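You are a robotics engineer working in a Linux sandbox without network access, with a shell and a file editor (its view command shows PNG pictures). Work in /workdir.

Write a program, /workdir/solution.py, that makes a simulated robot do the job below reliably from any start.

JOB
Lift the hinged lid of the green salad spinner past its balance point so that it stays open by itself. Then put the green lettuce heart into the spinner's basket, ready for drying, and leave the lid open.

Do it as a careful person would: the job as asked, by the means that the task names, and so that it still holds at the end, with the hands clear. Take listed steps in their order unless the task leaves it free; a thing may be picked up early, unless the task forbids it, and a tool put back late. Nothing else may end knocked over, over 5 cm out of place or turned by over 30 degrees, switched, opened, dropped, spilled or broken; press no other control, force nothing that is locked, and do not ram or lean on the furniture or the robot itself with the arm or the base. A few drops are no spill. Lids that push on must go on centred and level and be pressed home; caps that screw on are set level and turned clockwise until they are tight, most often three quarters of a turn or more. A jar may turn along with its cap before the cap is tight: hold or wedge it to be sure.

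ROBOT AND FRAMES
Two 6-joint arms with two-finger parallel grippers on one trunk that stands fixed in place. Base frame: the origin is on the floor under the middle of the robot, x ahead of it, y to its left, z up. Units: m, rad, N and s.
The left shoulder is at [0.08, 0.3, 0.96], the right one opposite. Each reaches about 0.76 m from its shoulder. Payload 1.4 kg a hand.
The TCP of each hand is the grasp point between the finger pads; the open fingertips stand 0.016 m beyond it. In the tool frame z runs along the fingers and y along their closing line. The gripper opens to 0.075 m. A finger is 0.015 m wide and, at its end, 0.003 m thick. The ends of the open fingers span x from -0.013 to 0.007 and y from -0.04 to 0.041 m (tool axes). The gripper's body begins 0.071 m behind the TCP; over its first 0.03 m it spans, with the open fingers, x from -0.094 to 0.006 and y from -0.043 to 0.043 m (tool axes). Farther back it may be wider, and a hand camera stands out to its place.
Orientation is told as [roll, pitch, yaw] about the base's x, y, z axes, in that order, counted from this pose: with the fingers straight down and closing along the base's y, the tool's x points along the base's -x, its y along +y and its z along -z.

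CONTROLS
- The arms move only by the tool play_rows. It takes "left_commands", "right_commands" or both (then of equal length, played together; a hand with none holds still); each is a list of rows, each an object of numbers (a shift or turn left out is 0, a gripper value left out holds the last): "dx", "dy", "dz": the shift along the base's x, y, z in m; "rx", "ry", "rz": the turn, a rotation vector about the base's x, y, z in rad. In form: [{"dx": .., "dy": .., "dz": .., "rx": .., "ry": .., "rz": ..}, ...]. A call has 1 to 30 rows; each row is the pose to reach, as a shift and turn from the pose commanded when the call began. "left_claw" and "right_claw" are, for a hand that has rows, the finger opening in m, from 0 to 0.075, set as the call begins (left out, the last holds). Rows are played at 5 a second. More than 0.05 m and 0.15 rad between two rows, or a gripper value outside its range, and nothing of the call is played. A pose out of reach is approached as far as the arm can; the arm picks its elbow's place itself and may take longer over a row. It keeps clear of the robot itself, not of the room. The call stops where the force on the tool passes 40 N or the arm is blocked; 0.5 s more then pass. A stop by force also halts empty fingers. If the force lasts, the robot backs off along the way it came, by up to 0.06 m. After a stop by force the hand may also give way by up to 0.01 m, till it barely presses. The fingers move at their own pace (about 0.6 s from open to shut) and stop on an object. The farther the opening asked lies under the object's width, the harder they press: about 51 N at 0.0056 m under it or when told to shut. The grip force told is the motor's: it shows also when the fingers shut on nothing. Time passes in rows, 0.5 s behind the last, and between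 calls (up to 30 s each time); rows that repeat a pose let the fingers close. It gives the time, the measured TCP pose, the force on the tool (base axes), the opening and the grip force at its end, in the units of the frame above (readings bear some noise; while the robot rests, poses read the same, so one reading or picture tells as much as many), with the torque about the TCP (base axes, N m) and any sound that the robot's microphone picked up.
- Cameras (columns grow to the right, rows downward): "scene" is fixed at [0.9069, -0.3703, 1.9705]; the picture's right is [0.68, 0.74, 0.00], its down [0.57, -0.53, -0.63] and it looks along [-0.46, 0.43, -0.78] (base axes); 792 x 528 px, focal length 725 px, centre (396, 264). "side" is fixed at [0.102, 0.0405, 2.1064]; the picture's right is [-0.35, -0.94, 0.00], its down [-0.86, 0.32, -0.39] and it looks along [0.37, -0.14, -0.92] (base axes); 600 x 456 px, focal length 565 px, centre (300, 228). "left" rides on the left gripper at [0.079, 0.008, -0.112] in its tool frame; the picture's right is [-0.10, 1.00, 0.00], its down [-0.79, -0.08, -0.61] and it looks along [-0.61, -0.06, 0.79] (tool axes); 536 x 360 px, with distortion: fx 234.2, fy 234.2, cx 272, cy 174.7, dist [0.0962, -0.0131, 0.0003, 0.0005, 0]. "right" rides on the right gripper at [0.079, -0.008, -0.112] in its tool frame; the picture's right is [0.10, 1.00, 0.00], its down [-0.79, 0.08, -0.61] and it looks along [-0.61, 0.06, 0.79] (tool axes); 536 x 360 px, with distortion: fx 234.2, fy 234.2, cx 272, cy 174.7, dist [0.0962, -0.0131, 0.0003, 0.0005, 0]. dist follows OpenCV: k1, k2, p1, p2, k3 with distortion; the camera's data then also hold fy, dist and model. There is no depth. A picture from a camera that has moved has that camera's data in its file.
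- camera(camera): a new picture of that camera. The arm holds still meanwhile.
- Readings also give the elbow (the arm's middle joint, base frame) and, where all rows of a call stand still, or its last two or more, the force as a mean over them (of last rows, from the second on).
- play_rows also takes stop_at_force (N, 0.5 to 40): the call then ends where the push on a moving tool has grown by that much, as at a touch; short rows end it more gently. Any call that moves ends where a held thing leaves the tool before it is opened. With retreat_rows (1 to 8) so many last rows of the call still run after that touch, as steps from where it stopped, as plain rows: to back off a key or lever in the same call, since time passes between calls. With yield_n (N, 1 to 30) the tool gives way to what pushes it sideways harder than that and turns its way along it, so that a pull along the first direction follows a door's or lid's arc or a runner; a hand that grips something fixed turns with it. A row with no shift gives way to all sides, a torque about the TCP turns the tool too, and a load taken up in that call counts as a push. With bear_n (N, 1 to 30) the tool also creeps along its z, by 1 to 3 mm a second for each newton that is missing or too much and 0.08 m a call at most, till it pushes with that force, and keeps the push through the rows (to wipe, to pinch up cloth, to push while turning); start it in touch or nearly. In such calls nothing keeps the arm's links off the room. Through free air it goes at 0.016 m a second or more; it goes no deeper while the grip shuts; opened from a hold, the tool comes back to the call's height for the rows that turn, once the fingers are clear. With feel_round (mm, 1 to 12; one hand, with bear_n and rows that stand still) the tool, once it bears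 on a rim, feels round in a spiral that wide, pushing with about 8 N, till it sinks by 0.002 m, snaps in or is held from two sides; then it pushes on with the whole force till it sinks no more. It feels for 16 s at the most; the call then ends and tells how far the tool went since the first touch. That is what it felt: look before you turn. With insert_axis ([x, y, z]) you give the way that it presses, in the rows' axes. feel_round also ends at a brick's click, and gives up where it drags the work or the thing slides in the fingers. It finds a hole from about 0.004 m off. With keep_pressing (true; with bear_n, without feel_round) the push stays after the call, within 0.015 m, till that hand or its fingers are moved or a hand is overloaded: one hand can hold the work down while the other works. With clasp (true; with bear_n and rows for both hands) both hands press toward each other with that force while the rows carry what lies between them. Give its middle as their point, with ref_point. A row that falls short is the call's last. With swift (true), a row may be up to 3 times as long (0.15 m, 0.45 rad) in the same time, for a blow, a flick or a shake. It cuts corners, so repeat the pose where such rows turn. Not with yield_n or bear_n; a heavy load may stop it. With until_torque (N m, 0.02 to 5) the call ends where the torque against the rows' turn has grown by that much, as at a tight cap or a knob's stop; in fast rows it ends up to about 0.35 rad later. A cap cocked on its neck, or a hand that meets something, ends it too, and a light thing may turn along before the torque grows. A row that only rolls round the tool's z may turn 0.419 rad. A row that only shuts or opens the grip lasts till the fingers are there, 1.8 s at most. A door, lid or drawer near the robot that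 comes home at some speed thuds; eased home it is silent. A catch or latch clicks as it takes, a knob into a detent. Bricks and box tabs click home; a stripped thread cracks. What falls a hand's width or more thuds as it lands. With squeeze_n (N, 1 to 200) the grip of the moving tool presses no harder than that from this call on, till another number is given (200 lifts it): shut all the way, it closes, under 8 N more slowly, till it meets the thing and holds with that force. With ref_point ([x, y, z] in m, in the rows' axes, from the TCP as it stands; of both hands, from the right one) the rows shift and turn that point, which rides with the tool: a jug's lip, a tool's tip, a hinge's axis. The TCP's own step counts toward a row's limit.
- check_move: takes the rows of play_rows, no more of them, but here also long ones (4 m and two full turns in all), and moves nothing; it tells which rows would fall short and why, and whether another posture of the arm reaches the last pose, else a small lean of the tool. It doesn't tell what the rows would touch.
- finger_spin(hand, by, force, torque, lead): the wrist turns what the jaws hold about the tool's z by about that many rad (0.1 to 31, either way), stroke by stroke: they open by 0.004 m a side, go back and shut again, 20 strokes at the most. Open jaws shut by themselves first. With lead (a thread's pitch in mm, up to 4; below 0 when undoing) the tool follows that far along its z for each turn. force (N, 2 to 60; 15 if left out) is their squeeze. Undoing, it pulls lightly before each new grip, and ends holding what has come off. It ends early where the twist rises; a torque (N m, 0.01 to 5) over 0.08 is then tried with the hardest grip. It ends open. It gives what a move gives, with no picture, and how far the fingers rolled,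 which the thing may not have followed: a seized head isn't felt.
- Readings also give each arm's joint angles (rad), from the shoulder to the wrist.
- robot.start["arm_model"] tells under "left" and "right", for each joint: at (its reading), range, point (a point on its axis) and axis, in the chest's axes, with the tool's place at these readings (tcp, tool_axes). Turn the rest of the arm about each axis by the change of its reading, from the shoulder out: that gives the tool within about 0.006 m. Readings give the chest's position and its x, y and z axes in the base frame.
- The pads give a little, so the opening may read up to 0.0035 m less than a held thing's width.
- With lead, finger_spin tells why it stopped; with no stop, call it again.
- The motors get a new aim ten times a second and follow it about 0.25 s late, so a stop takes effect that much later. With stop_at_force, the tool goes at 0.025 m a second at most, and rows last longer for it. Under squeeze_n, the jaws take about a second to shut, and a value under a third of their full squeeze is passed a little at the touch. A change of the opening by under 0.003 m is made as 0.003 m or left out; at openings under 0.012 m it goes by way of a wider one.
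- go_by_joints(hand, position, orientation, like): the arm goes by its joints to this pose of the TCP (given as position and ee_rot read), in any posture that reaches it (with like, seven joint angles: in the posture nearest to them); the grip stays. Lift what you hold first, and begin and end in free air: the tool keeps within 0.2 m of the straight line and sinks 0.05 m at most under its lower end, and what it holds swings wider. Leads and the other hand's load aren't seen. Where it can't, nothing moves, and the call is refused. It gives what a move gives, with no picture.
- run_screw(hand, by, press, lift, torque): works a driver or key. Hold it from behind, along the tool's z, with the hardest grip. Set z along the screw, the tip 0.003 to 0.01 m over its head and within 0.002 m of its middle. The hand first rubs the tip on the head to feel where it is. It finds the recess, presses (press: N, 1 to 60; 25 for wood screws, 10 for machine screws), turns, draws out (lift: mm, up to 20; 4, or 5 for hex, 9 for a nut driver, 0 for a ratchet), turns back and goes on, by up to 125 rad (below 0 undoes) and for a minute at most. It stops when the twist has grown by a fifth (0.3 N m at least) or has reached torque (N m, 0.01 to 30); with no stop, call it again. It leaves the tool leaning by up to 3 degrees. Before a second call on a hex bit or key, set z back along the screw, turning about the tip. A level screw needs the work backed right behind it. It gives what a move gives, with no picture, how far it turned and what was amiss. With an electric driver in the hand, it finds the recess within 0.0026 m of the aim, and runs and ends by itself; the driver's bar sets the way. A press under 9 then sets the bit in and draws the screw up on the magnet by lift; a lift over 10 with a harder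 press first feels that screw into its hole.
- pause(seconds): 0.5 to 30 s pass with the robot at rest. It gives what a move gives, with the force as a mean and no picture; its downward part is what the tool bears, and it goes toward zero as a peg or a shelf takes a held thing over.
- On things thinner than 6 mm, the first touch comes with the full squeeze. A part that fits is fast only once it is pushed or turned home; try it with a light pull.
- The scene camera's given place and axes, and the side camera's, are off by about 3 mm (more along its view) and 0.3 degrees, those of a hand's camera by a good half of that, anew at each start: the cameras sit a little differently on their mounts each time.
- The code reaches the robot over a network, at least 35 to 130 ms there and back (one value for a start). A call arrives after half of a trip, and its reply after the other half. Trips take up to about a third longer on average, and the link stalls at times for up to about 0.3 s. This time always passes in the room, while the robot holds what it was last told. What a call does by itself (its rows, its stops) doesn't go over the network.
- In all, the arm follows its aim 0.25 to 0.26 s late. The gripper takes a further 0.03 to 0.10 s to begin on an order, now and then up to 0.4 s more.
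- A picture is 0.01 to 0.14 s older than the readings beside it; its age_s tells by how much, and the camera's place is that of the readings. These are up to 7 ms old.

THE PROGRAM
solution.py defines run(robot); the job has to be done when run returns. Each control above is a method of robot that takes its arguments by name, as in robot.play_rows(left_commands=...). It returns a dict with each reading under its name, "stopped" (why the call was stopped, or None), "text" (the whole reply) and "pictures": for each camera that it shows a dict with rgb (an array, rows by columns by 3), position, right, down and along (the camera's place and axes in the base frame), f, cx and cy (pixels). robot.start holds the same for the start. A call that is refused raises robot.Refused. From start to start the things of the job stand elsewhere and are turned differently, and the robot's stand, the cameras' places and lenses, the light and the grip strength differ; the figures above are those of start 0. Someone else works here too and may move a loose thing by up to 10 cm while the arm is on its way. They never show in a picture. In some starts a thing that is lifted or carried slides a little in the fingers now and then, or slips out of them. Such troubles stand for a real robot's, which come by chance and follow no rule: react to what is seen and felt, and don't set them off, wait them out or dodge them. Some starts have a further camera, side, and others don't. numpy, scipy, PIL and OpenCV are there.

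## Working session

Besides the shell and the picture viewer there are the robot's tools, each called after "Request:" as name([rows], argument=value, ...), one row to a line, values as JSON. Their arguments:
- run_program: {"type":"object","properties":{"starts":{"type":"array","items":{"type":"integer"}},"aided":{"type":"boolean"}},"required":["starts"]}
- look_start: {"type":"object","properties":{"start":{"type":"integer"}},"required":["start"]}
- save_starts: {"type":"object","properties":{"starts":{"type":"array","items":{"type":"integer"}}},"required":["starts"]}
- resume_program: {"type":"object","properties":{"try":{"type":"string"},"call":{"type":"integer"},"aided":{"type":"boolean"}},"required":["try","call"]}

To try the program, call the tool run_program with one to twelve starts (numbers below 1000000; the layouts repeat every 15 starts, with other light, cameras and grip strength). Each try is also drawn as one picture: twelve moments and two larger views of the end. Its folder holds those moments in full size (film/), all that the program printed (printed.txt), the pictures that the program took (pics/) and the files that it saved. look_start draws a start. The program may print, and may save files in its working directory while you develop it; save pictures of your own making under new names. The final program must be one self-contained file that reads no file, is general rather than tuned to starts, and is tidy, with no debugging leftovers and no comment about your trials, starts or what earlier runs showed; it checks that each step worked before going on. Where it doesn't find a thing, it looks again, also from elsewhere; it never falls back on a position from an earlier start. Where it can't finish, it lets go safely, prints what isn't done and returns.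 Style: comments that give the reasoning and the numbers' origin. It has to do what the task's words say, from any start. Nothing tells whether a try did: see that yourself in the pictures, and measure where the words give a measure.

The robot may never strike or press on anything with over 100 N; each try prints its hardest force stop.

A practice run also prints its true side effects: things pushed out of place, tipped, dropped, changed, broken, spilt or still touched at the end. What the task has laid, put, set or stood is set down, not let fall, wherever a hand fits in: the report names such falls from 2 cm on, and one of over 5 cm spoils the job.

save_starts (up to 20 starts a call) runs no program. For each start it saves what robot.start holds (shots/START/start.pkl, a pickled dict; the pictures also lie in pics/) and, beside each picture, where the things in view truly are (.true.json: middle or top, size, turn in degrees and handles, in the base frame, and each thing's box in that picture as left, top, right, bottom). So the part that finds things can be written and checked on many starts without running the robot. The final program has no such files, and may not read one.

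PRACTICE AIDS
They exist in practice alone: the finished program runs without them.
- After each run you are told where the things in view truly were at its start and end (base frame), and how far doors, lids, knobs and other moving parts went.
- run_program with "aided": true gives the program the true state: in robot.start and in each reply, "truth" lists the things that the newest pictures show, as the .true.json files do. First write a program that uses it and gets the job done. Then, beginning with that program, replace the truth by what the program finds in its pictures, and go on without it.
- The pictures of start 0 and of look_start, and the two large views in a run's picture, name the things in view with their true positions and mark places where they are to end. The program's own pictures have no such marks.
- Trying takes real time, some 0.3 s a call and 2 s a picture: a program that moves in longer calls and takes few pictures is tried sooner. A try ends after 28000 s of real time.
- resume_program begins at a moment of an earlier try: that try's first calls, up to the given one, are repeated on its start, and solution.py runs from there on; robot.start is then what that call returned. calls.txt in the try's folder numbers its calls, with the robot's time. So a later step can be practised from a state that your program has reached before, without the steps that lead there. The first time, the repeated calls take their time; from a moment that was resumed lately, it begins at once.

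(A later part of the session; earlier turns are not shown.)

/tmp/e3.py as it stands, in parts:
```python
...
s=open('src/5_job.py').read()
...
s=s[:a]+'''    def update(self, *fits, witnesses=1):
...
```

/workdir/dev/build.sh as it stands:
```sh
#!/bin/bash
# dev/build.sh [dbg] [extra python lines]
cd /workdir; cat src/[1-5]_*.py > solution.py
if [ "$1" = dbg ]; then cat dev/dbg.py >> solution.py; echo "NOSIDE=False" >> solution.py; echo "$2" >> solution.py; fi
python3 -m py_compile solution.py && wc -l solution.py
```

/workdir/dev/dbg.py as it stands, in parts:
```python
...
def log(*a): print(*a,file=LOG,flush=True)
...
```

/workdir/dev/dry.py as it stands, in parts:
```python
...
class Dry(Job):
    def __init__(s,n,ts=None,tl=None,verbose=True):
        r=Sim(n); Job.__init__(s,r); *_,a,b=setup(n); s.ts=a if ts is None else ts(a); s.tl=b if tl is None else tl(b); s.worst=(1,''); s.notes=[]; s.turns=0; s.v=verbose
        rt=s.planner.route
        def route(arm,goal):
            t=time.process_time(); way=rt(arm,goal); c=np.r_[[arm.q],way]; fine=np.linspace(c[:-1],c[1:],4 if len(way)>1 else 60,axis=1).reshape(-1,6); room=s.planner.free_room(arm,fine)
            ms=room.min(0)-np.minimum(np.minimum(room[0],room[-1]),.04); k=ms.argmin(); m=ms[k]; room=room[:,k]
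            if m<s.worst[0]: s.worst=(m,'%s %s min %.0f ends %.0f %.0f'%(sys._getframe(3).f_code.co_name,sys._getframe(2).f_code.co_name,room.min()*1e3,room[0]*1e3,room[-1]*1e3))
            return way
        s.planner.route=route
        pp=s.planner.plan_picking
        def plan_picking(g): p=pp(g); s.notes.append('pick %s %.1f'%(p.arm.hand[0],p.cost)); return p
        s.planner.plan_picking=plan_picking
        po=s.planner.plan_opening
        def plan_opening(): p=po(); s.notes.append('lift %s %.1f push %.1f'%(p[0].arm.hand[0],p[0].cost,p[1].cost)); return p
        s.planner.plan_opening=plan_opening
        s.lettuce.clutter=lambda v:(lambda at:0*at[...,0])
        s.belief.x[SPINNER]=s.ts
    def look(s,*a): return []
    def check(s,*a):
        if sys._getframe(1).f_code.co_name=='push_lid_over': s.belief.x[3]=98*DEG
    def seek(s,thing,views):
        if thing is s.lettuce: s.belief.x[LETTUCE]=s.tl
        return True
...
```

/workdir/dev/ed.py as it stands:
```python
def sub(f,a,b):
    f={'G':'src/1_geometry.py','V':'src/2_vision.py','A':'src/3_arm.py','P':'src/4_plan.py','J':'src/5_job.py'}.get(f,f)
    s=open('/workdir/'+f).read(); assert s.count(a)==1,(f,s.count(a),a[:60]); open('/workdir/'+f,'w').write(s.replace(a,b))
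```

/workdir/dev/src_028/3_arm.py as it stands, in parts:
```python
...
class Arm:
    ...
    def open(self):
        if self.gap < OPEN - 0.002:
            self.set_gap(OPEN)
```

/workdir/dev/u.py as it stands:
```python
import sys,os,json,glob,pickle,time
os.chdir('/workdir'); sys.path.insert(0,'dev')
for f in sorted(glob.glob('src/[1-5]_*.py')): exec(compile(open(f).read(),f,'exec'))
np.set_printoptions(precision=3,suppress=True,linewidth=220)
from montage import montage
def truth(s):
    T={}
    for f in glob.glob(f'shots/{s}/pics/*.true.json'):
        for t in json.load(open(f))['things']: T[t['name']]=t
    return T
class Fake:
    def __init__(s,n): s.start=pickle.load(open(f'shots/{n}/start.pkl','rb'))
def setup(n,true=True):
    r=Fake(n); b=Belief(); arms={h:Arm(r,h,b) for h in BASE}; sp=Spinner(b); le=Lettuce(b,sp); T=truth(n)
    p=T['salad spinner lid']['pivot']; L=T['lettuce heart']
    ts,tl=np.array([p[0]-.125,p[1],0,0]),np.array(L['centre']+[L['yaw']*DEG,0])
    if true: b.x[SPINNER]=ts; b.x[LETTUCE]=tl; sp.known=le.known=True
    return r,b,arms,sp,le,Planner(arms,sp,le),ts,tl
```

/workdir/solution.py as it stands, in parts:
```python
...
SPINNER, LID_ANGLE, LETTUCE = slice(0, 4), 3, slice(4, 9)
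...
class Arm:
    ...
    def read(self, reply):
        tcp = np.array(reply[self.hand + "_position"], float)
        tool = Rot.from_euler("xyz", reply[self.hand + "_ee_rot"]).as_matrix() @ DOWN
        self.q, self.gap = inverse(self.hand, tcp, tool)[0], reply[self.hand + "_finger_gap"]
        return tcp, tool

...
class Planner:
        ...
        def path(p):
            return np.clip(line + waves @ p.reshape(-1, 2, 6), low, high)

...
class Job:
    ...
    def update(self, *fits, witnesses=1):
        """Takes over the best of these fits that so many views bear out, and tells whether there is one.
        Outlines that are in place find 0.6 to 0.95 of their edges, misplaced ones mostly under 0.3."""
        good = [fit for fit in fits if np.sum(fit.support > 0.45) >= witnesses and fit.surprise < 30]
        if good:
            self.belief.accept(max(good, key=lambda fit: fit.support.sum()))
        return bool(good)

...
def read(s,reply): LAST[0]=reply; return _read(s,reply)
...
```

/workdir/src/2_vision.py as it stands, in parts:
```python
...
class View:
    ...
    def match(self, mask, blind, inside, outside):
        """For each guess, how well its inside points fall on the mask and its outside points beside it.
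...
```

```bash
cd /workdir && python3 dev/sum.py 019_start60 017_start62 019_start62 019_start64 016_start63 016_start71 | cut -c1-700; for r in 019_start60 019_start62; do echo; grep -n "SHIFT\|DROP\|lettuce \[" runs/$r/log.txt | head -8 | cut -c1-170; grep "salad s" runs/$r/log.txt | sed -n '1p;$p' | cut -c1-150; done; ls runs | grep -c .; ls runs | grep "start\(74\|59\|44\|29\|14\|164\|119\)$"
```

```text
== 016_start63 
   low [] big ['pick@27.4 15', 'clear_han@61.6 18'] gaps 0.0634 0.0617 0.0622
== 016_start71 
   low [] big ['pick@38.3 29', 'clear_han@47.4 32', 'pick@71.2 20', 'clear_han@77.5 16'] gaps 0.0634 0.0637
== 017_start62 !! survey_lid the salad spinner isn't where it was; !! open_lid the salad spinner isn't where it was; !! find_spinner the salad spinner is nowhere to be seen; pick l 8.6; turn l 3.7; !! pick the lettuce heart isn't where it was; pick l 6.8; turn l 3.2; pick l 1.6; held[-16 -1 12 ] 35 r 14 l 10 s 11; held[-16 -1 13 ] 36 r 14 l 9 s 11; held[-16 1 13 ] 35 r 14 l 8 s 11; share right 0.82
   low ['3:sal survey_li 0.43/3', '4:sal survey_li 0.43/3', '5:sal find_spin 0.38/0', '6:sal find_spin 0.39/2', '7:sal find_spin 0.36/0', '23:let pick 0.00/0', '24:let pick 0.00/0'] big ['pick@119.7 47', 'pick@121.4 38', 'clear_han@124.8 29', 'pick@148.9 21', 'lay_on_ta@154.9 30'] gaps 0.0629 0.0614 0.0611
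== 019_start60 !! take_handle the salad spinner isn't where it was; !! open_lid the salad spinner isn't where it was; pick l 6.5; turn l 2.5; !! pick the lettuce heart isn't where it was; pick l 6.3; turn l 2.5; pick l 1.4; held[-10 2 13 ] 38 r 15 l 8 s 11; held[-10 3 13 ] 38 r 15 l 8 s 12; held[-11 3 13 ] 39 r 15 l 9 s 11; share left 1.00
   low ['3:sal find_spin 0.09/0', '5:sal find_spin 0.10/1', '7:sal find_spin 0.14/2', '16:sal take_hand 0.12/0', '17:sal take_hand 0.12/1', '20:sal find_spin 0.07/1', '22:sal find_spin 0.13/2', '24:sal find_spin 0.15/1', '44:let pick 0.00/0', '45:let pick 0.00/0', '46:sal find_spin 0.10/4', '48:sal find_spin 0.23/4', '49:sal find_spin 0.13/1', '50:sal find_spin 0.10/1', '52:sal find_spin 0.38/3', '54:sal find_spin 0.43/3', '55:sal find_spin 0.33/2', '56:sal find_spin 0.50/14', '57:sal find_spin 0.75/11'] big ['pick@118.3 21', 'pick@120.3 23', 'pick@161.8 19', 'lay_on_ta@168.3 17', 'pick@202.0 15', 'lay_in_ba@211.9 17'] gaps 0.061 0.0609 0.0629 0.0615 0.0617 0.0615
== 019_start62 !! survey_lid the salad spinner isn't where it was; !! open_lid the salad spinner isn't where it was; pick l 7.9; turn l 3.6; !! pick the lettuce heart isn't where it was; pick l 7.8; turn l 3.4; pick l 1.8; held[-11 1 13 ] 34 r 13 l 7 s 14; held[-10 1 15 ] 36 r 13 l 7 s 13; held[-9 1 17 ] 39 r 14 l 8 s 11; share left 0.91
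   low ['3:sal find_spin 0.25/2', '4:sal find_spin 0.36/1', '5:sal find_spin 0.14/3', '6:sal find_spin 0.38/1', '7:sal find_spin 0.17/0', '10:sal find_spin 0.38/2', '14:sal survey_li 0.42/3', '15:sal survey_li 0.44/3', '17:sal find_spin 0.35/1', '18:sal find_spin 0.22/1', '19:sal find_spin 0.43/1', '20:sal find_spin 0.15/1', '21:sal find_spin 0.35/1', '22:sal find_spin 0.17/2', '42:let pick 0.00/0', '43:let pick 0.00/0', '44:sal find_spin 0.18/1', '46:sal find_spin 0.19/1', '47:sal find_spin 0.11/2', '48:sal find_spin 0.45/7', '68:sal lay_in_ba 0.52/1'] big ['pick@101.9 40', 'pick@103.6 39', 'clear_han@106.8 26'] gaps 0.0635 0.0629 0.0623 0.0614 0.0611
== 019_start64 pick l 3.5; !! pick the lettuce heart isn't where it was; pick l 3.6; held[-12 -0 14 ] 42 r 6 l 4 s 10; !! lay_in_basket the salad spinner isn't where it was; held[-12 -1 16 ] 41 r 13 l 7 s 10; held[-12 -0 16 ] 40 r 13 l 7 s 10; !! lay_in_basket the left arm doesn't get along its way; held[-11 -0 16 ] 39 r 14 l 7 s 10; held[-11 -0 16 ] 38 r 13 l 7 s 10; held[-12 -2 18 ] 40 r 14 l 8 s 9; share left 0.97
   low ['2:sal find_spin 0.47/2', '3:sal find_spin 0.39/2', '4:sal find_spin 0.41/2', '24:let pick 0.04/0', '25:let pick 0.06/1', '27:sal find_spin 0.40/3', '28:sal find_spin 0.28/2', '29:sal find_spin 0.35/6', '30:sal find_spin 0.50/2', '31:sal find_spin 0.37/2', '32:sal find_spin 0.48/2', '33:sal find_spin 0.42/10', '34:sal find_spin 0.29/2', '35:sal find_spin 0.18/7', '36:sal find_spin 0.97/30', '38:sal find_spin 0.50/14', '39:sal find_spin 0.66/12', '40:sal find_spin 0.96/35', '41:sal find_spin 0.31/6', '51:sal lay_in_ba 0.10/2', '52:sal lay_in_ba 0.13/3', '53:sal find_spin 0.37/1', '54:sal find_spin 0.82/12', '55:sal find_spin 0.53/3', '56:sal find_spin 0.30/2', '57:sal find_spin 0.19/2

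31:  SHIFT take_handle 0 [-0.039 -0.085  0.156]
101:locate_lettuce []
102:  fit 40 lettuce [('scene', 19)] sup [0.45] sur 1 [525.3 247.2 930.7   1.5  -0.1] d [ -4.7 -12.8  -0.3   1.5  -0.1] 
103:  fit 41 lettuce [('scene', 19)] sup [0.76] sur 2 [527.8 244.  930.6 183.1   0.1] d [ -2.2 -16.   -0.4   3.1   0.1] 
105:  fit 42 lettuce [('scene', 19), ('left', 20)] sup [0.75 0.78] sur 4 [528.6 245.7 930.3 187.8  -0.6] d [-1.4 -4.3 -0.7 22.8 -0.6]  hand [ 1.6 -0.1  1.3] off [-0.3 -0.
106:  fit 43 lettuce [('scene', 19), ('left', 20)] sup [0.45 0.61] sur 4 [519.9 245.4 930.9 364.3   0.2] d [-10.1  -4.6  -0.1  19.3   0.2]  hand [3.2 0.7 0.5] off [-0.3  
113:  SHIFT pick 4 [ 0.008 -0.09   0.    -0.178]
116:  fit 44 lettuce [('left', 21)] sup [0.] sur 0 [537.  155.5 930.3 177.6  -0.6] d [0. 0. 0. 0. 0.]  hand [0. 0. 0.] off [-0.3 -0.   0.1  0.8 -0.2 -0. ]
  fit 1 salad s [('scene', 0)] sup [0.82] sur 1 [547.6  50.3  -0.1   0. ] d [ 7.6 -9.7 -0.1  0. ] 
  fit 78 salad s [('left', 42)] sup [0.83] sur 1 [533.4  52.8   3.   97.5] d [-0.8  1.  -0.9 -0. ]  hand [ 0.6 -0.4 -0.3] off [-0.3 -0.2  0.   1.9  0.

23:  SHIFT survey_lid 0 [ 0.001 -0.05  -0.206]
95:locate_lettuce []
96:  fit 38 lettuce [('scene', 17)] sup [0.9] sur 2 [624.3 184.8 930.8 169.7  -0.4] d [14.3 -5.2 -0.2  4.7 -0.4] 
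97:  fit 39 lettuce [('scene', 17)] sup [0.79] sur 0 [611.7 188.8 930.9 352.3  -0.2] d [ 1.7 -1.2 -0.1  7.3 -0.2] 
99:  fit 40 lettuce [('scene', 17), ('left', 18)] sup [0.9  0.81] sur 2 [624.1 184.5 930.6 171.3  -0.9] d [-5.9  4.5 -0.4  6.3 -0.9]  hand [3.4 1.1 1.1] off [-0.   0.1  0
100:  fit 41 lettuce [('scene', 17), ('left', 18)] sup [0.74 0.65] sur 4 [612.3 188.1 930.8 352.1  -0.1] d [-17.7   8.1  -0.2   7.1  -0.1]  hand [3.7 0.8 0.8] off [-0.   
107:  SHIFT pick 4 [ 0.031 -0.086  0.    -0.093]
110:  fit 42 lettuce [('left', 19)] sup [0.] sur 0 [655.4  99.  930.6 166.   -0.9] d [0. 0. 0. 0. 0.]  hand [0. 0. 0.] off [-0.   0.1  0.2  3.1  0.9 -3.8]
  fit 1 salad s [('scene', 0)] sup [0.82] sur 1 [556.1  -2.1   0.3  -0. ] d [ 1.1 12.9  0.3 -0. ] 
  fit 69 salad s [('left', 37)] sup [0.86] sur 1 [548.2   2.8  -2.7  98.6] d [-0.3  0.8 -0.9  0.2]  hand [ 0.2 -0.1 -0.2] off [-0.2  0.1 -0.3  4.7  0.
102
013_start29
013_start44
021_start164
```

```bash
cd /workdir && cat > dev/g4.py <<'E'
import glob,re,numpy as np
from collections import defaultdict
tot=defaultdict(int); low=defaultdict(list); noside=0
for d in sorted(glob.glob('/workdir/runs/*/log.txt')):
    run=d.split('/')[-2]
    if int(run[:3])<14: continue
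    step=''
    for l in open(d):
        if l[0]!=' ': step=l.split()[0]
        m=re.match(r"  fit (\d+) (\w\w\w)\D*?(\[.*?\]) sup \[([^\]]*)\]",l)
        if not m or step in('find_spinner','locate_lettuce'): continue
        names=[a for a,b in eval(m[3])]; s=dict(zip(names,map(float,m[4].split())))
        if m[2]=='let' and step!='pick': continue
        tot[step]+=1
        if 'scene' in s and max(v for k,v in s.items() if k!='side')<0.55: low[step].append((run,m[1],s))
for k in tot:
    print(k,tot[k],len(low[k]))
    for x in low[k]: print('    ',x)
E
python3 dev/g4.py; for d in runs/*; do [ -f $d/pics/000_side.png ] || [ ! -d $d/pics ] || echo noside $d; done | head
```

```text
noside runs/010_start0
noside runs/015_start48
noside runs/025_start177
noside runs/026_start177
noside runs/027_start177Traceback (most recent call last):
  File "/workdir/dev/g4.py", line 9, in <module>
    if l[0]!=' ': step=l.split()[0]
                       ~~~~~~~~~^^^
IndexError: list index out of range
```

```bash
cd /workdir && sed -i "s/if l\[0\]!=' ': step/if l.strip() and l[0]!=' ': step/" dev/g4.py && python3 dev/g4.py
```

```text
survey_lid 103 7
     ('017_start60', '5', {'right': 0.4, 'scene': 0.01})
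     ('017_start62', '4', {'right': 0.43, 'scene': 0.03})
     ('017_start64', '39', {'left': 0.0, 'scene': 0.15})
     ('017_start64', '44', {'left': 0.11, 'scene': 0.07})
     ('017_start67', '4', {'right': 0.26, 'scene': 0.03})
     ('017_start72', '4', {'left': 0.08, 'scene': 0.02})
     ('019_start62', '15', {'right': 0.44, 'scene': 0.04})
take_handle 85 2
     ('019_start131', '15', {'right': 0.12, 'scene': 0.04})
     ('019_start60', '17', {'left': 0.12, 'scene': 0.04})
reach_under_lid 135 3
     ('017_start64', '50', {'left': 0.18, 'scene': 0.1})
     ('032_start197', '16', {'left': 0.33, 'scene': 0.22, 'side': 0.91})
     ('032_start197', '18', {'left': 0.32, 'scene': 0.27, 'side': 0.89})
push_lid_over 117 9
     ('014_start50', '12', {'scene': 0.49, 'side': 0.78})
     ('017_start60', '17', {'left': 0.11, 'scene': 0.34})
     ('017_start60', '20', {'left': 0.15, 'scene': 0.25})
     ('017_start60', '21', {'left': 0.16, 'scene': 0.27})
     ('017_start72', '16', {'right': 0.16, 'scene': 0.32})
     ('018_start110', '15', {'right': 0.46, 'scene': 0.46, 'side': 0.83})
     ('018_start110', '17', {'scene': 0.45, 'side': 0.76})
     ('032_start197', '19', {'left': 0.51, 'scene': 0.28, 'side': 0.74})
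     ('032_start197', '21', {'scene': 0.27, 'side': 0.53})
pick 249 12
     ('017_start60', '32', {'left': 0.03, 'scene': 0.0})
     ('017_start60', '39', {'left': 0.52, 'scene': 0.07})
     ('017_start62', '24', {'left': 0.0, 'scene': 0.0})
     ('017_start67', '20', {'left': 0.04, 'scene': 0.0})
     ('017_start72', '24', {'left': 0.0, 'scene': 0.0})
     ('017_start73', '18', {'left': 0.02, 'scene': 0.03})
     ('019_start126', '28', {'right': 0.0, 'scene': 0.0})
     ('019_start131', '43', {'right': 0.03, 'scene': 0.0})
     ('019_start60', '45', {'left': 0.0, 'scene': 0.0})
     ('019_start62', '43', {'left': 0.0, 'scene': 0.0})
     ('019_start64', '25', {'left': 0.06, 'scene': 0.05})
     ('019_start73', '25', {'left': 0.04, 'scene': 0.03})
look_into_basket 82 0
lay_in_basket 86 3
     ('017_start64', '29', {'left': 0.09, 'scene': 0.13})
     ('019_start126', '57', {'right': 0.03, 'scene': 0.04})
     ('019_start64', '52', {'left': 0.1, 'scene': 0.13})
tip_over 2 0
```

```bash
cd /workdir && python3 - <<'E'
import sys; sys.path.insert(0,'dev')
from ed import sub
sub('dev/dry.py','''    def seek(s,thing,views):''','''    def update(s,*a,**k): return True
    def seek(s,thing,views):''')
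sub('dev/dry.py','''        s.belief.x[SPINNER]=s.ts
''','''        s.belief.x[SPINNER]=s.ts; s.belief.fit=lambda *a:None
''')
E
dev/build.sh && awk 'length>120' solution.py; python3 -m pyflakes solution.py 2>&1 | head; grep -n -i "dbg\|debug\|trial\|start [0-9]\|open(\|pickle\|truth" solution.py; sed -n '/def clutter/,/return at$/p' solution.py; cd dev; export OMP_NUM_THREADS=1 OPENBLAS_NUM_THREADS=1; (python3 dry.py "range(0,15,2)" > a.txt & python3 dry.py "range(1,15,2)" > b.txt; wait); sort -n a.txt b.txt | cut -c1-170
```

```text
1639 solution.py
python3.13: No module named pyflakes
807:    def open(self):
1218:    def lid_open(self):
1354:        arm.open()
1387:        arm.open()
1413:        arm.open()
1469:        arm.open()
1481:            arm.open()
1513:        arm.open()
1594:            arm.open()
    def clutter(self, views):
        """A function that tells for points how cluttered the table is within 0.05 m, from 0 to 1.
        Bare table has the colour of wood and no sharp edges."""
        cell = 0.005
        xs, ys = np.arange(*SEARCH_X, cell), np.arange(*SEARCH_Y, cell)
        points = grid(xs, ys, TABLE + 0.01).reshape(len(xs), len(ys), 3)
        votes = []
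        for view in views:
            view.aim(self.belief.x)
            taken = ~view.wood | (np.hypot(*np.gradient(view.brightness)) > 0.1)
            hidden = self.blind(view) | view.silhouette([self.corners(self.belief.x, view)], spare=12)
            votes.append(sample(np.where(hidden, np.nan, taken).astype(np.float32), view.project(points)))
        taken = np.nan_to_num(np.fmax.reduce(votes), nan=0.02)  # what no camera sees is slightly in doubt
        near = np.minimum(10 * cv2.blur(taken, (21, 21)), 1)

        def at(places):
            i, j = (((places[..., k] - ks[0]) / cell).clip(0, len(ks) - 1) for k, ks in enumerate((xs, ys)))
            return near[i.round().astype(int), j.round().astype(int)]

        return at
0 ok lift l 0.3 push 0.6; pick l 8.1; turn l 1.8; pick l 1.5 | 125s cpu 28s worst -0 let_go_of_handle rest min 35 ends 35 302
1 ok lift l 0.3 push 0.5; pick l 12.3; turn l 3.4; pick l 4.2 | 130s cpu 28s worst -1 let_go_of_handle rest min 34 ends 35 339
2 ok lift l 0.3 push 0.5; pick l 14.5; turn l 4.4; pick l 3.7 | 121s cpu 29s worst -1 let_go_of_handle rest min 34 ends 35 339
3 ok lift l 0.3 push 0.5; pick l 3.0 | 92s cpu 14s worst -1 let_go_of_handle rest min 34 ends 35 339
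4 ok lift l 0.3 push 0.5; pick l 2.6 | 92s cpu 15s worst -1 lay_in_basket go_to min 39 ends 81 59
5 ok lift l 0.3 push 0.5; pick l 2.7 | 90s cpu 14s worst -1 let_go_of_handle rest min 34 ends 35 339
6 ok lift l 7.8 push 0.6; pick r 2.9 | 102s cpu 20s worst -8 let_go_of_handle rest min 14 ends 22 486
7 ok lift l 0.3 push 0.5; pick l 3.0 | 91s cpu 14s worst -1 let_go_of_handle rest min 34 ends 35 339
8 ok lift l 0.3 push 0.5; pick l 2.9 | 90s cpu 15s worst -1 let_go_of_handle rest min 34 ends 35 339
9 ok lift l 0.3 push 0.5; pick l 2.2 | 90s cpu 14s worst -1 let_go_of_handle rest min 34 ends 35 339
10 ok lift l 0.4 push 0.5; pick l 15.0; turn l 2.0; pick r 2.1 | 128s cpu 36s worst -2 let_go_of_handle rest min 32 ends 34 378
11 ok lift r 0.3 push 0.9; pick r 1.4 | 97s cpu 19s worst -2 push_lid_over rest min 22 ends 23 513
12 ok lift r 0.3 push 0.9; pick l 24.0; turn l 7.8; pick r 1.4 | 126s cpu 30s worst -2 push_lid_over rest min 22 ends 23 513
13 ok lift l 0.3 push 0.5; pick l 2.3 | 92s cpu 14s worst -1 let_go_of_handle rest min 34 ends 35 339
14 ok lift l 0.3 push 0.6; pick l 1.9 | 94s cpu 17s worst -0 lay_in_basket go_to min 40 ends 123 62src/3_arm.py:91: UserWarning: Gimbal lock detected. Setting third angle to zero since it is not possible to uniquely determine all angles.
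  played = self.play(way[:30])  # a call takes no more rows
src/3_arm.py:133: UserWarning: Gimbal lock detected. Setting third angle to zero since it is not possible to uniquely determine all angles.
  self.play([self.q] * 10, claw=0.0, squeeze_n=force)
```

```bash
cd /workdir && sed -i 's/arm\.open()/arm.open_jaws()/; s/def open(self)/def open_jaws(self)/' src/*.py && grep -n "\.open\b" src/*.py; dev/build.sh && awk 'length>120' solution.py; python3 - <<'E'
import ast,re
src=open('/workdir/solution.py').read(); t=ast.parse(src)
names=set()
for n in ast.walk(t):
    if isinstance(n,(ast.FunctionDef,ast.ClassDef)): names.add(n.name)
    if isinstance(n,ast.Name) and isinstance(n.ctx,ast.Store): names.add(n.id)
    if isinstance(n,ast.Attribute) and isinstance(n.ctx,ast.Store): names.add(n.attr)
    if isinstance(n,ast.alias): names.add((n.asname or n.name))
print([x for x in names if len(re.findall(r'\b'+x+r'\b',src))<2])
E
cp solution.py dev/solution_033.py
```

```text
1639 solution.py
['run']
```

Request:
run_program(starts=[405,406,407,408,409,410,411,412])

```text
start 405: the program ran to its end; ended at 183 s after 105 calls; force stops 0; side effects: none; picture: runs/033_start405/film.png
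truly, at the start (base frame, m): salad spinner lid middle [0.545, 0.05, 1.072], turned to -0.0 degrees (shut 0.0, open 100.0); lettuce heart middle [0.53, 0.252, 0.931], turned -172.0 degrees; felt waxing pad middle [0.374, 0.42, 0.925], turned 97.0 degrees; market tray middle [0.5, -0.45, 0.93], turned 90.0 degrees; spinner basket middle [0.55, 0.05, 0.986], turned to 0.0 degrees (shut 0.0, open 360.0); salad spinner middle [0.55, 0.035, 0.983], turned -90.0 degrees; comfrey packet middle [0.58, 0.57, 0.909], turned 86.0 degrees; salad spinner crank middle [0.55, -0.145, 0.977], turned to 0.0 degrees (shut 0.0, open 360.0)
truly, at the end (base frame, m): salad spinner lid middle [0.691, 0.047, 1.2], turned to 98.2 degrees (shut 0.0, open 100.0); lettuce heart middle [0.577, 0.071, 0.985], turned -56.0 degrees; spinner basket top [0.546, 0.051, 0.954], turned -93.0 degrees; felt waxing pad middle [0.374, 0.42, 0.925], turned 97.0 degrees; market tray middle [0.5, -0.45, 0.93], turned 90.0 degrees; salad spinner crank middle [0.542, -0.144, 0.977], turned to -0.3 degrees (shut 0.0, open 360.0)
truly, parts that move: salad spinner lid turns from 0 (shut) to 100 (open) degrees: -0 at the start, -0 to 98.2 on the way, 98.2 at the end; spinner basket turns from 0 (shut) to 360 (open) degrees: 0 at the start, 0 to 0 on the way, -0 at the end; salad spinner crank turns from 0 (shut) to 360 (open) degrees: 0 at the start, -0.3 to 0 on the way, -0.3 at the end; bottle capper lever turns from 0 (shut) to 53 (open) degrees: -0 at the start, -0 to -0 on the way, -0 at the end; spinner basket turns from 0 (shut) to 360 (open) degrees: -0 at the start, -0 to -0 on the way, -0 at the end; spinner basket turns from 0 (shut) to 360 (open) degrees: 0 at the start, -1.1 to 0 on the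 way, -1.1 at the end; soap press lever turns from 0 (shut) to 53 (open) degrees: -0 at the start, -0 to -0 on the way, -0 at the end; spinner basket turns from 0 (shut) to 360 (open) degrees: -1.1 at the start, -1.1 to -1.1 on the way, -1.1 at the end
The lid stands open.
The lettuce lies in the basket.

start 406: the program ran to its end; ended at 174 s after 96 calls; force stops 0; side effects: none; picture: runs/033_start406/film.png
truly, at the start (base frame, m): salad spinner lid middle [0.545, 0.0, 1.072], turned to -0.0 degrees (shut 0.0, open 100.0); lettuce heart middle [0.614, 0.231, 0.931], turned -159.0 degrees; market tray middle [0.5, -0.5, 0.93], turned 90.0 degrees; felt waxing pad middle [0.576, 0.37, 0.925], turned 97.0 degrees; comfrey packet middle [0.58, 0.52, 0.909], turned 86.0 degrees; spinner basket middle [0.55, 0.0, 0.986], turned to 0.0 degrees (shut 0.0, open 360.0); salad spinner middle [0.55, -0.015, 0.983], turned -90.0 degrees; salad spinner crank middle [0.55, -0.195, 0.977], turned to 0.0 degrees (shut 0.0, open 360.0)
truly, at the end (base frame, m): salad spinner lid middle [0.692, -0.005, 1.2], turned to 98.3 degrees (shut 0.0, open 100.0); lettuce heart middle [0.582, -0.001, 0.985], turned -94.0 degrees; spinner basket top [0.548, 0.001, 0.954], turned -93.0 degrees; market tray middle [0.5, -0.5, 0.93], turned 90.0 degrees; salad spinner crank middle [0.54, -0.194, 0.977], turned to -0.2 degrees (shut 0.0, open 360.0); felt waxing pad middle [0.576, 0.37, 0.925], turned 97.0 degrees; comfrey packet middle [0.58, 0.52, 0.909], turned 86.0 degrees
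truly, parts that move: salad spinner lid turns from 0 (shut) to 100 (open) degrees: -0 at the start, -0 to 98.3 on the way, 98.3 at the end; spinner basket turns from 0 (shut) to 360 (open) degrees: 0 at the start, 0 to 0 on the way, 0 at the end; salad spinner crank turns from 0 (shut) to 360 (open) degrees: 0 at the start, -0.2 to 0 on the way, -0.2 at the end; bottle capper lever turns from 0 (shut) to 53 (open) degrees: -0 at the start, -0 to -0 on the way, -0 at the end; soap press lever turns from 0 (shut) to 53 (open) degrees: -0 at the start, -0 to -0 on the way, -0 at the end; spinner basket turns from 0 (shut) to 360 (open) degrees: 0 at the start, 0 to 0 on the way, 0 at the end; spinner basket turns from 0 (shut) to 360 (open) degrees: 0 at the start, -0.9 to 0 on the way, -0.9 at the end
The lid stands open.
The lettuce lies in the basket.

start 407: the program ran to its end; ended at 174 s after 92 calls; force stops 0; side effects: none; picture: runs/033_start407/film.png
truly, at the start (base frame, m): salad spinner lid middle [0.545, 0.0, 1.072], turned to -0.0 degrees (shut 0.0, open 100.0); lettuce heart middle [0.618, 0.183, 0.931], turned 171.0 degrees; felt waxing pad middle [0.564, 0.37, 0.925], turned 97.0 degrees; market tray middle [0.5, -0.5, 0.93], turned 90.0 degrees; comfrey packet middle [0.58, 0.52, 0.909], turned 86.0 degrees; spinner basket middle [0.55, 0.0, 0.986], turned to 0.0 degrees (shut 0.0, open 360.0); salad spinner middle [0.55, -0.015, 0.983], turned -90.0 degrees; salad spinner crank middle [0.55, -0.195, 0.977], turned to 0.0 degrees (shut 0.0, open 360.0)
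truly, at the end (base frame, m): salad spinner lid middle [0.686, 0.001, 1.2], turned to 96.9 degrees (shut 0.0, open 100.0); lettuce heart middle [0.582, 0.0, 0.985], turned -89.0 degrees; spinner basket top [0.545, 0.0, 0.954], turned -90.0 degrees; market tray middle [0.5, -0.5, 0.93], turned 90.0 degrees; felt waxing pad middle [0.564, 0.37, 0.925], turned 97.0 degrees; salad spinner crank middle [0.547, -0.195, 0.977], turned to -0.0 degrees (shut 0.0, open 360.0); comfrey packet middle [0.58, 0.52, 0.909], turned 86.0 degrees
truly, parts that move: salad spinner lid turns from 0 (shut) to 100 (open) degrees: -0 at the start, -0 to 96.9 on the way, 96.9 at the end; spinner basket turns from 0 (shut) to 360 (open) degrees: 0 at the start, 0 to 0 on the way, 0 at the end; salad spinner crank turns from 0 (shut) to 360 (open) degrees: 0 at the start, 0 to 0 on the way, -0 at the end; bottle capper lever turns from 0 (shut) to 53 (open) degrees: -0 at the start, -0 to -0 on the way, -0 at the end; spinner basket turns from 0 (shut) to 360 (open) degrees: 0 at the start, -0.2 to 0 on the way, -0.2 at the end; soap press lever turns from 0 (shut) to 53 (open) degrees: -0 at the start, -0 to -0 on the way, -0 at the end
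The lid stands open.
The lettuce lies in the basket.

start 408: the program ran to its end; ended at 132 s after 87 calls; force stops 0; side effects: none; picture: runs/033_start408/film.png
truly, at the start (base frame, m): salad spinner lid middle [0.545, 0.0, 1.072], turned to -0.0 degrees (shut 0.0, open 100.0); lettuce heart middle [0.463, 0.287, 0.931], turned 23.0 degrees; felt waxing pad middle [0.46, 0.515, 0.925], turned 97.0 degrees; market tray middle [0.5, -0.5, 0.93], turned 90.0 degrees; comfrey packet middle [0.58, 0.52, 0.909], turned 86.0 degrees; spinner basket middle [0.55, 0.0, 0.986], turned to 0.0 degrees (shut 0.0, open 360.0); salad spinner middle [0.55, -0.015, 0.983], turned -90.0 degrees; salad spinner crank middle [0.55, -0.195, 0.977], turned to 0.0 degrees (shut 0.0, open 360.0)
truly, at the end (base frame, m): salad spinner lid middle [0.688, 0.002, 1.199], turned to 99.1 degrees (shut 0.0, open 100.0); lettuce heart middle [0.577, 0.005, 0.994], turned -85.0 degrees; spinner basket top [0.541, 0.0, 0.954], turned -89.0 degrees; felt waxing pad middle [0.46, 0.515, 0.925], turned 97.0 degrees; market tray middle [0.5, -0.5, 0.93], turned 90.0 degrees; salad spinner crank middle [0.544, -0.195, 0.977], turned to 0.0 degrees (shut 0.0, open 360.0); comfrey packet middle [0.58, 0.52, 0.909], turned 86.0 degrees
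truly, parts that move: salad spinner lid turns from 0 (shut) to 100 (open) degrees: -0 at the start, -0 to 99.2 on the way, 99.1 at the end; spinner basket turns from 0 (shut) to 360 (open) degrees: 0 at the start, 0 to 0 on the way, -0 at the end; salad spinner crank turns from 0 (shut) to 360 (open) degrees: 0 at the start, 0 to 0 on the way, 0 at the end; bottle capper lever turns from 0 (shut) to 53 (open) degrees: -0 at the start, -0 to -0 on the way, -0 at the end; spinner basket turns from 0 (shut) to 360 (open) degrees: -0 at the start, -0 to -0 on the way, -0 at the end; spinner basket turns from 0 (shut) to 360 (open) degrees: -0 at the start, -0 to 0.1 on the way, 0 at the end; soap press lever turns from 0 (shut) to 53 (open) degrees: -0 at the start, -0 to -0 on the way, -0 at the end
The lid stands open.
The lettuce lies in the basket.

start 409: the program ran to its end; ended at 146 s after 84 calls; force stops 0; side effects: none; picture: runs/033_start409/film.png
truly, at the start (base frame, m): salad spinner lid middle [0.545, 0.0, 1.072], turned to -0.0 degrees (shut 0.0, open 100.0); lettuce heart middle [0.694, 0.227, 0.931], turned -44.0 degrees; felt waxing pad middle [0.545, 0.37, 0.925], turned 97.0 degrees; market tray middle [0.5, -0.5, 0.93], turned 90.0 degrees; comfrey packet middle [0.58, 0.52, 0.909], turned 86.0 degrees; spinner basket middle [0.55, 0.0, 0.986], turned to 0.0 degrees (shut 0.0, open 360.0); salad spinner middle [0.55, -0.015, 0.983], turned -90.0 degrees; salad spinner crank middle [0.55, -0.195, 0.977], turned to 0.0 degrees (shut 0.0, open 360.0)
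truly, at the end (base frame, m): salad spinner lid middle [0.687, 0.002, 1.2], turned to 98.0 degrees (shut 0.0, open 100.0); lettuce heart middle [0.575, 0.014, 0.985], turned -65.0 degrees; spinner basket top [0.543, 0.0, 0.954], turned -90.0 degrees; market tray middle [0.5, -0.5, 0.93], turned 90.0 degrees; felt waxing pad middle [0.545, 0.37, 0.925], turned 97.0 degrees; salad spinner crank middle [0.545, -0.194, 0.977], turned to -0.1 degrees (shut 0.0, open 360.0); comfrey packet middle [0.58, 0.52, 0.909], turned 86.0 degrees
truly, parts that move: salad spinner lid turns from 0 (shut) to 100 (open) degrees: -0 at the start, -0 to 98 on the way, 98 at the end; spinner basket turns from 0 (shut) to 360 (open) degrees: 0 at the start, 0 to 0 on the way, -0 at the end; salad spinner crank turns from 0 (shut) to 360 (open) degrees: 0 at the start, -0.1 to 0 on the way, -0.1 at the end; bottle capper lever turns from 0 (shut) to 53 (open) degrees: -0 at the start, -0 to -0 on the way, -0 at the end; spinner basket turns from 0 (shut) to 360 (open) degrees: -0 at the start, -0 to -0 on the way, -0 at the end; spinner basket turns from 0 (shut) to 360 (open) degrees: 0 at the start, -0.3 to 0 on the way, -0.3 at the end; soap press lever turns from 0 (shut) to 53 (open) degrees: -0 at the start, -0 to -0 on the way, -0 at the end
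The lid stands open.
The lettuce lies in the basket.

start 410: the program ran to its end; ended at 138 s after 83 calls; force stops 0; side effects: none; picture: runs/033_start410/film.png
truly, at the start (base frame, m): salad spinner lid middle [0.545, 0.0, 1.072], turned to -0.0 degrees (shut 0.0, open 100.0); lettuce heart middle [0.636, 0.244, 0.931], turned -32.0 degrees; felt waxing pad middle [0.46, 0.401, 0.925], turned 97.0 degrees; market tray middle [0.5, -0.5, 0.93], turned 90.0 degrees; comfrey packet middle [0.58, 0.52, 0.909], turned 86.0 degrees; spinner basket middle [0.55, 0.0, 0.986], turned to 0.0 degrees (shut 0.0, open 360.0); salad spinner middle [0.55, -0.015, 0.983], turned -90.0 degrees; salad spinner crank middle [0.55, -0.195, 0.977], turned to 0.0 degrees (shut 0.0, open 360.0)
truly, at the end (base frame, m): salad spinner lid middle [0.688, -0.001, 1.2], turned to 96.8 degrees (shut 0.0, open 100.0); lettuce heart middle [0.575, 0.02, 0.985], turned -57.0 degrees; spinner basket top [0.547, 0.0, 0.954], turned -91.0 degrees; felt waxing pad middle [0.46, 0.401, 0.925], turned 97.0 degrees; market tray middle [0.5, -0.5, 0.93], turned 90.0 degrees; salad spinner crank middle [0.545, -0.195, 0.977], turned to -0.0 degrees (shut 0.0, open 360.0); comfrey packet middle [0.58, 0.52, 0.909], turned 86.0 degrees
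truly, parts that move: salad spinner lid turns from 0 (shut) to 100 (open) degrees: -0 at the start, -0 to 96.8 on the way, 96.8 at the end; spinner basket turns from 0 (shut) to 360 (open) degrees: 0 at the start, 0 to 0 on the way, -0 at the end; salad spinner crank turns from 0 (shut) to 360 (open) degrees: 0 at the start, 0 to 0 on the way, -0 at the end; bottle capper lever turns from 0 (shut) to 53 (open) degrees: -0 at the start, -0 to -0 on the way, -0 at the end; spinner basket turns from 0 (shut) to 360 (open) degrees: -0 at the start, -0 to -0 on the way, -0 at the end; spinner basket turns from 0 (shut) to 360 (open) degrees: 0 at the start, -0.1 to 0 on the way, -0.1 at the end; soap press lever turns from 0 (shut) to 53 (open) degrees: -0 at the start, -0 to -0 on the way, -0 at the end
The lid stands open.
The lettuce lies in the basket.

start 411: the program ran to its end; ended at 144 s after 75 calls; force stops 0; side effects: none; picture: runs/033_start411/film.png
truly, at the start (base frame, m): salad spinner lid middle [0.595, -0.15, 1.072], turned to -0.0 degrees (shut 0.0, open 100.0); lettuce heart middle [0.524, 0.094, 0.931], turned 71.0 degrees; felt waxing pad middle [0.414, 0.22, 0.925], turned 97.0 degrees; salad spinner crank middle [0.6, -0.345, 0.977], turned to 0.0 degrees (shut 0.0, open 360.0); salad spinner middle [0.6, -0.165, 0.983], turned -90.0 degrees; comfrey packet middle [0.63, 0.37, 0.909], turned 86.0 degrees; spinner basket middle [0.6, -0.15, 0.986], turned to 0.0 degrees (shut 0.0, open 360.0); market tray middle [0.55, -0.65, 0.93], turned 90.0 degrees
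truly, at the end (base frame, m): salad spinner lid middle [0.744, -0.159, 1.2], turned to 98.4 degrees (shut 0.0, open 100.0); lettuce heart middle [0.636, -0.153, 0.985], turned 86.0 degrees; spinner basket top [0.599, -0.15, 0.954], turned -93.0 degrees; felt waxing pad middle [0.414, 0.22, 0.925], turned 97.0 degrees; salad spinner crank middle [0.587, -0.344, 0.977], turned to 0.2 degrees (shut 0.0, open 360.0)
truly, parts that move: salad spinner lid turns from 0 (shut) to 100 (open) degrees: -0 at the start, -0 to 98.4 on the way, 98.4 at the end; salad spinner crank turns from 0 (shut) to 360 (open) degrees: 0 at the start, 0 to 0.2 on the way, 0.2 at the end; spinner basket turns from 0 (shut) to 360 (open) degrees: 0 at the start, 0 to 0 on the way, -0 at the end; bottle capper lever turns from 0 (shut) to 53 (open) degrees: -0 at the start, -0 to -0 on the way, -0 at the end; spinner basket turns from 0 (shut) to 360 (open) degrees: -0 at the start, -0 to -0 on the way, -0 at the end; spinner basket turns from 0 (shut) to 360 (open) degrees: -0 at the start, -0 to 0.7 on the way, 0.7 at the end; soap press lever turns from 0 (shut) to 53 (open) degrees: -0 at the start, -0 to -0 on the way, -0 at the end
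The lid stands open.
The lettuce lies in the basket.

start 412: the program ran to its end; ended at 139 s after 81 calls; force stops 0; side effects: none; picture: runs/033_start412/film.png
truly, at the start (base frame, m): salad spinner lid middle [0.545, 0.0, 1.072], turned to -0.0 degrees (shut 0.0, open 100.0); lettuce heart middle [0.677, 0.218, 0.931], turned -37.0 degrees; felt waxing pad middle [0.539, 0.37, 0.925], turned 97.0 degrees; market tray middle [0.5, -0.5, 0.93], turned 90.0 degrees; comfrey packet middle [0.58, 0.52, 0.909], turned 86.0 degrees; spinner basket middle [0.55, 0.0, 0.986], turned to 0.0 degrees (shut 0.0, open 360.0); salad spinner crank middle [0.55, -0.195, 0.977], turned to 0.0 degrees (shut 0.0, open 360.0); salad spinner middle [0.55, -0.015, 0.983], turned -90.0 degrees
truly, at the end (base frame, m): salad spinner lid middle [0.692, -0.004, 1.2], turned to 97.6 degrees (shut 0.0, open 100.0); lettuce heart middle [0.582, 0.015, 0.985], turned -65.0 degrees; spinner basket top [0.549, 0.001, 0.954], turned -94.0 degrees; market tray middle [0.5, -0.5, 0.93], turned 90.0 degrees; felt waxing pad middle [0.539, 0.37, 0.925], turned 97.0 degrees; salad spinner crank middle [0.541, -0.193, 0.977], turned to -0.4 degrees (shut 0.0, open 360.0); comfrey packet middle [0.58, 0.52, 0.909], turned 86.0 degrees
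truly, parts that move: salad spinner lid turns from 0 (shut) to 100 (open) degrees: -0 at the start, -0 to 97.6 on the way, 97.6 at the end; spinner basket turns from 0 (shut) to 360 (open) degrees: 0 at the start, 0 to 0 on the way, 0 at the end; salad spinner crank turns from 0 (shut) to 360 (open) degrees: 0 at the start, -0.4 to 0 on the way, -0.4 at the end; bottle capper lever turns from 0 (shut) to 53 (open) degrees: -0 at the start, -0 to -0 on the way, -0 at the end; soap press lever turns from 0 (shut) to 53 (open) degrees: -0 at the start, -0 to -0 on the way, -0 at the end; spinner basket turns from 0 (shut) to 360 (open) degrees: 0 at the start, 0 to 0 on the way, 0 at the end; spinner basket turns from 0 (shut) to 360 (open) degrees: 0 at the start, -1.5 to 0 on the way, -1.5 at the end
The lid stands open.
The lettuce lies in the basket.
```

```bash
cd /workdir && cat > dev/last.py <<'E'
import cv2,numpy as np,glob,sys
tiles=[]
for d in sorted(sum((glob.glob('/workdir/runs/%s*'%a) for a in sys.argv[1:]),[])):
    fs=sorted(glob.glob(d+'/pics/*_left.png')+glob.glob(d+'/pics/*_right.png'))[-2:]
    t=np.hstack([cv2.imread(f)[:200,130:410] for f in fs]); cv2.putText(t,d.split('start')[1],(2,16),0,.6,(255,0,0),2); tiles.append(t)
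while len(tiles)%3: tiles.append(tiles[0]*0)
cv2.imwrite('/workdir/dev/t.png',np.vstack([np.hstack(tiles[i:i+3]) for i in range(0,len(tiles),3)]))
E
python3 dev/last.py 033
```

```text
(no output)
```

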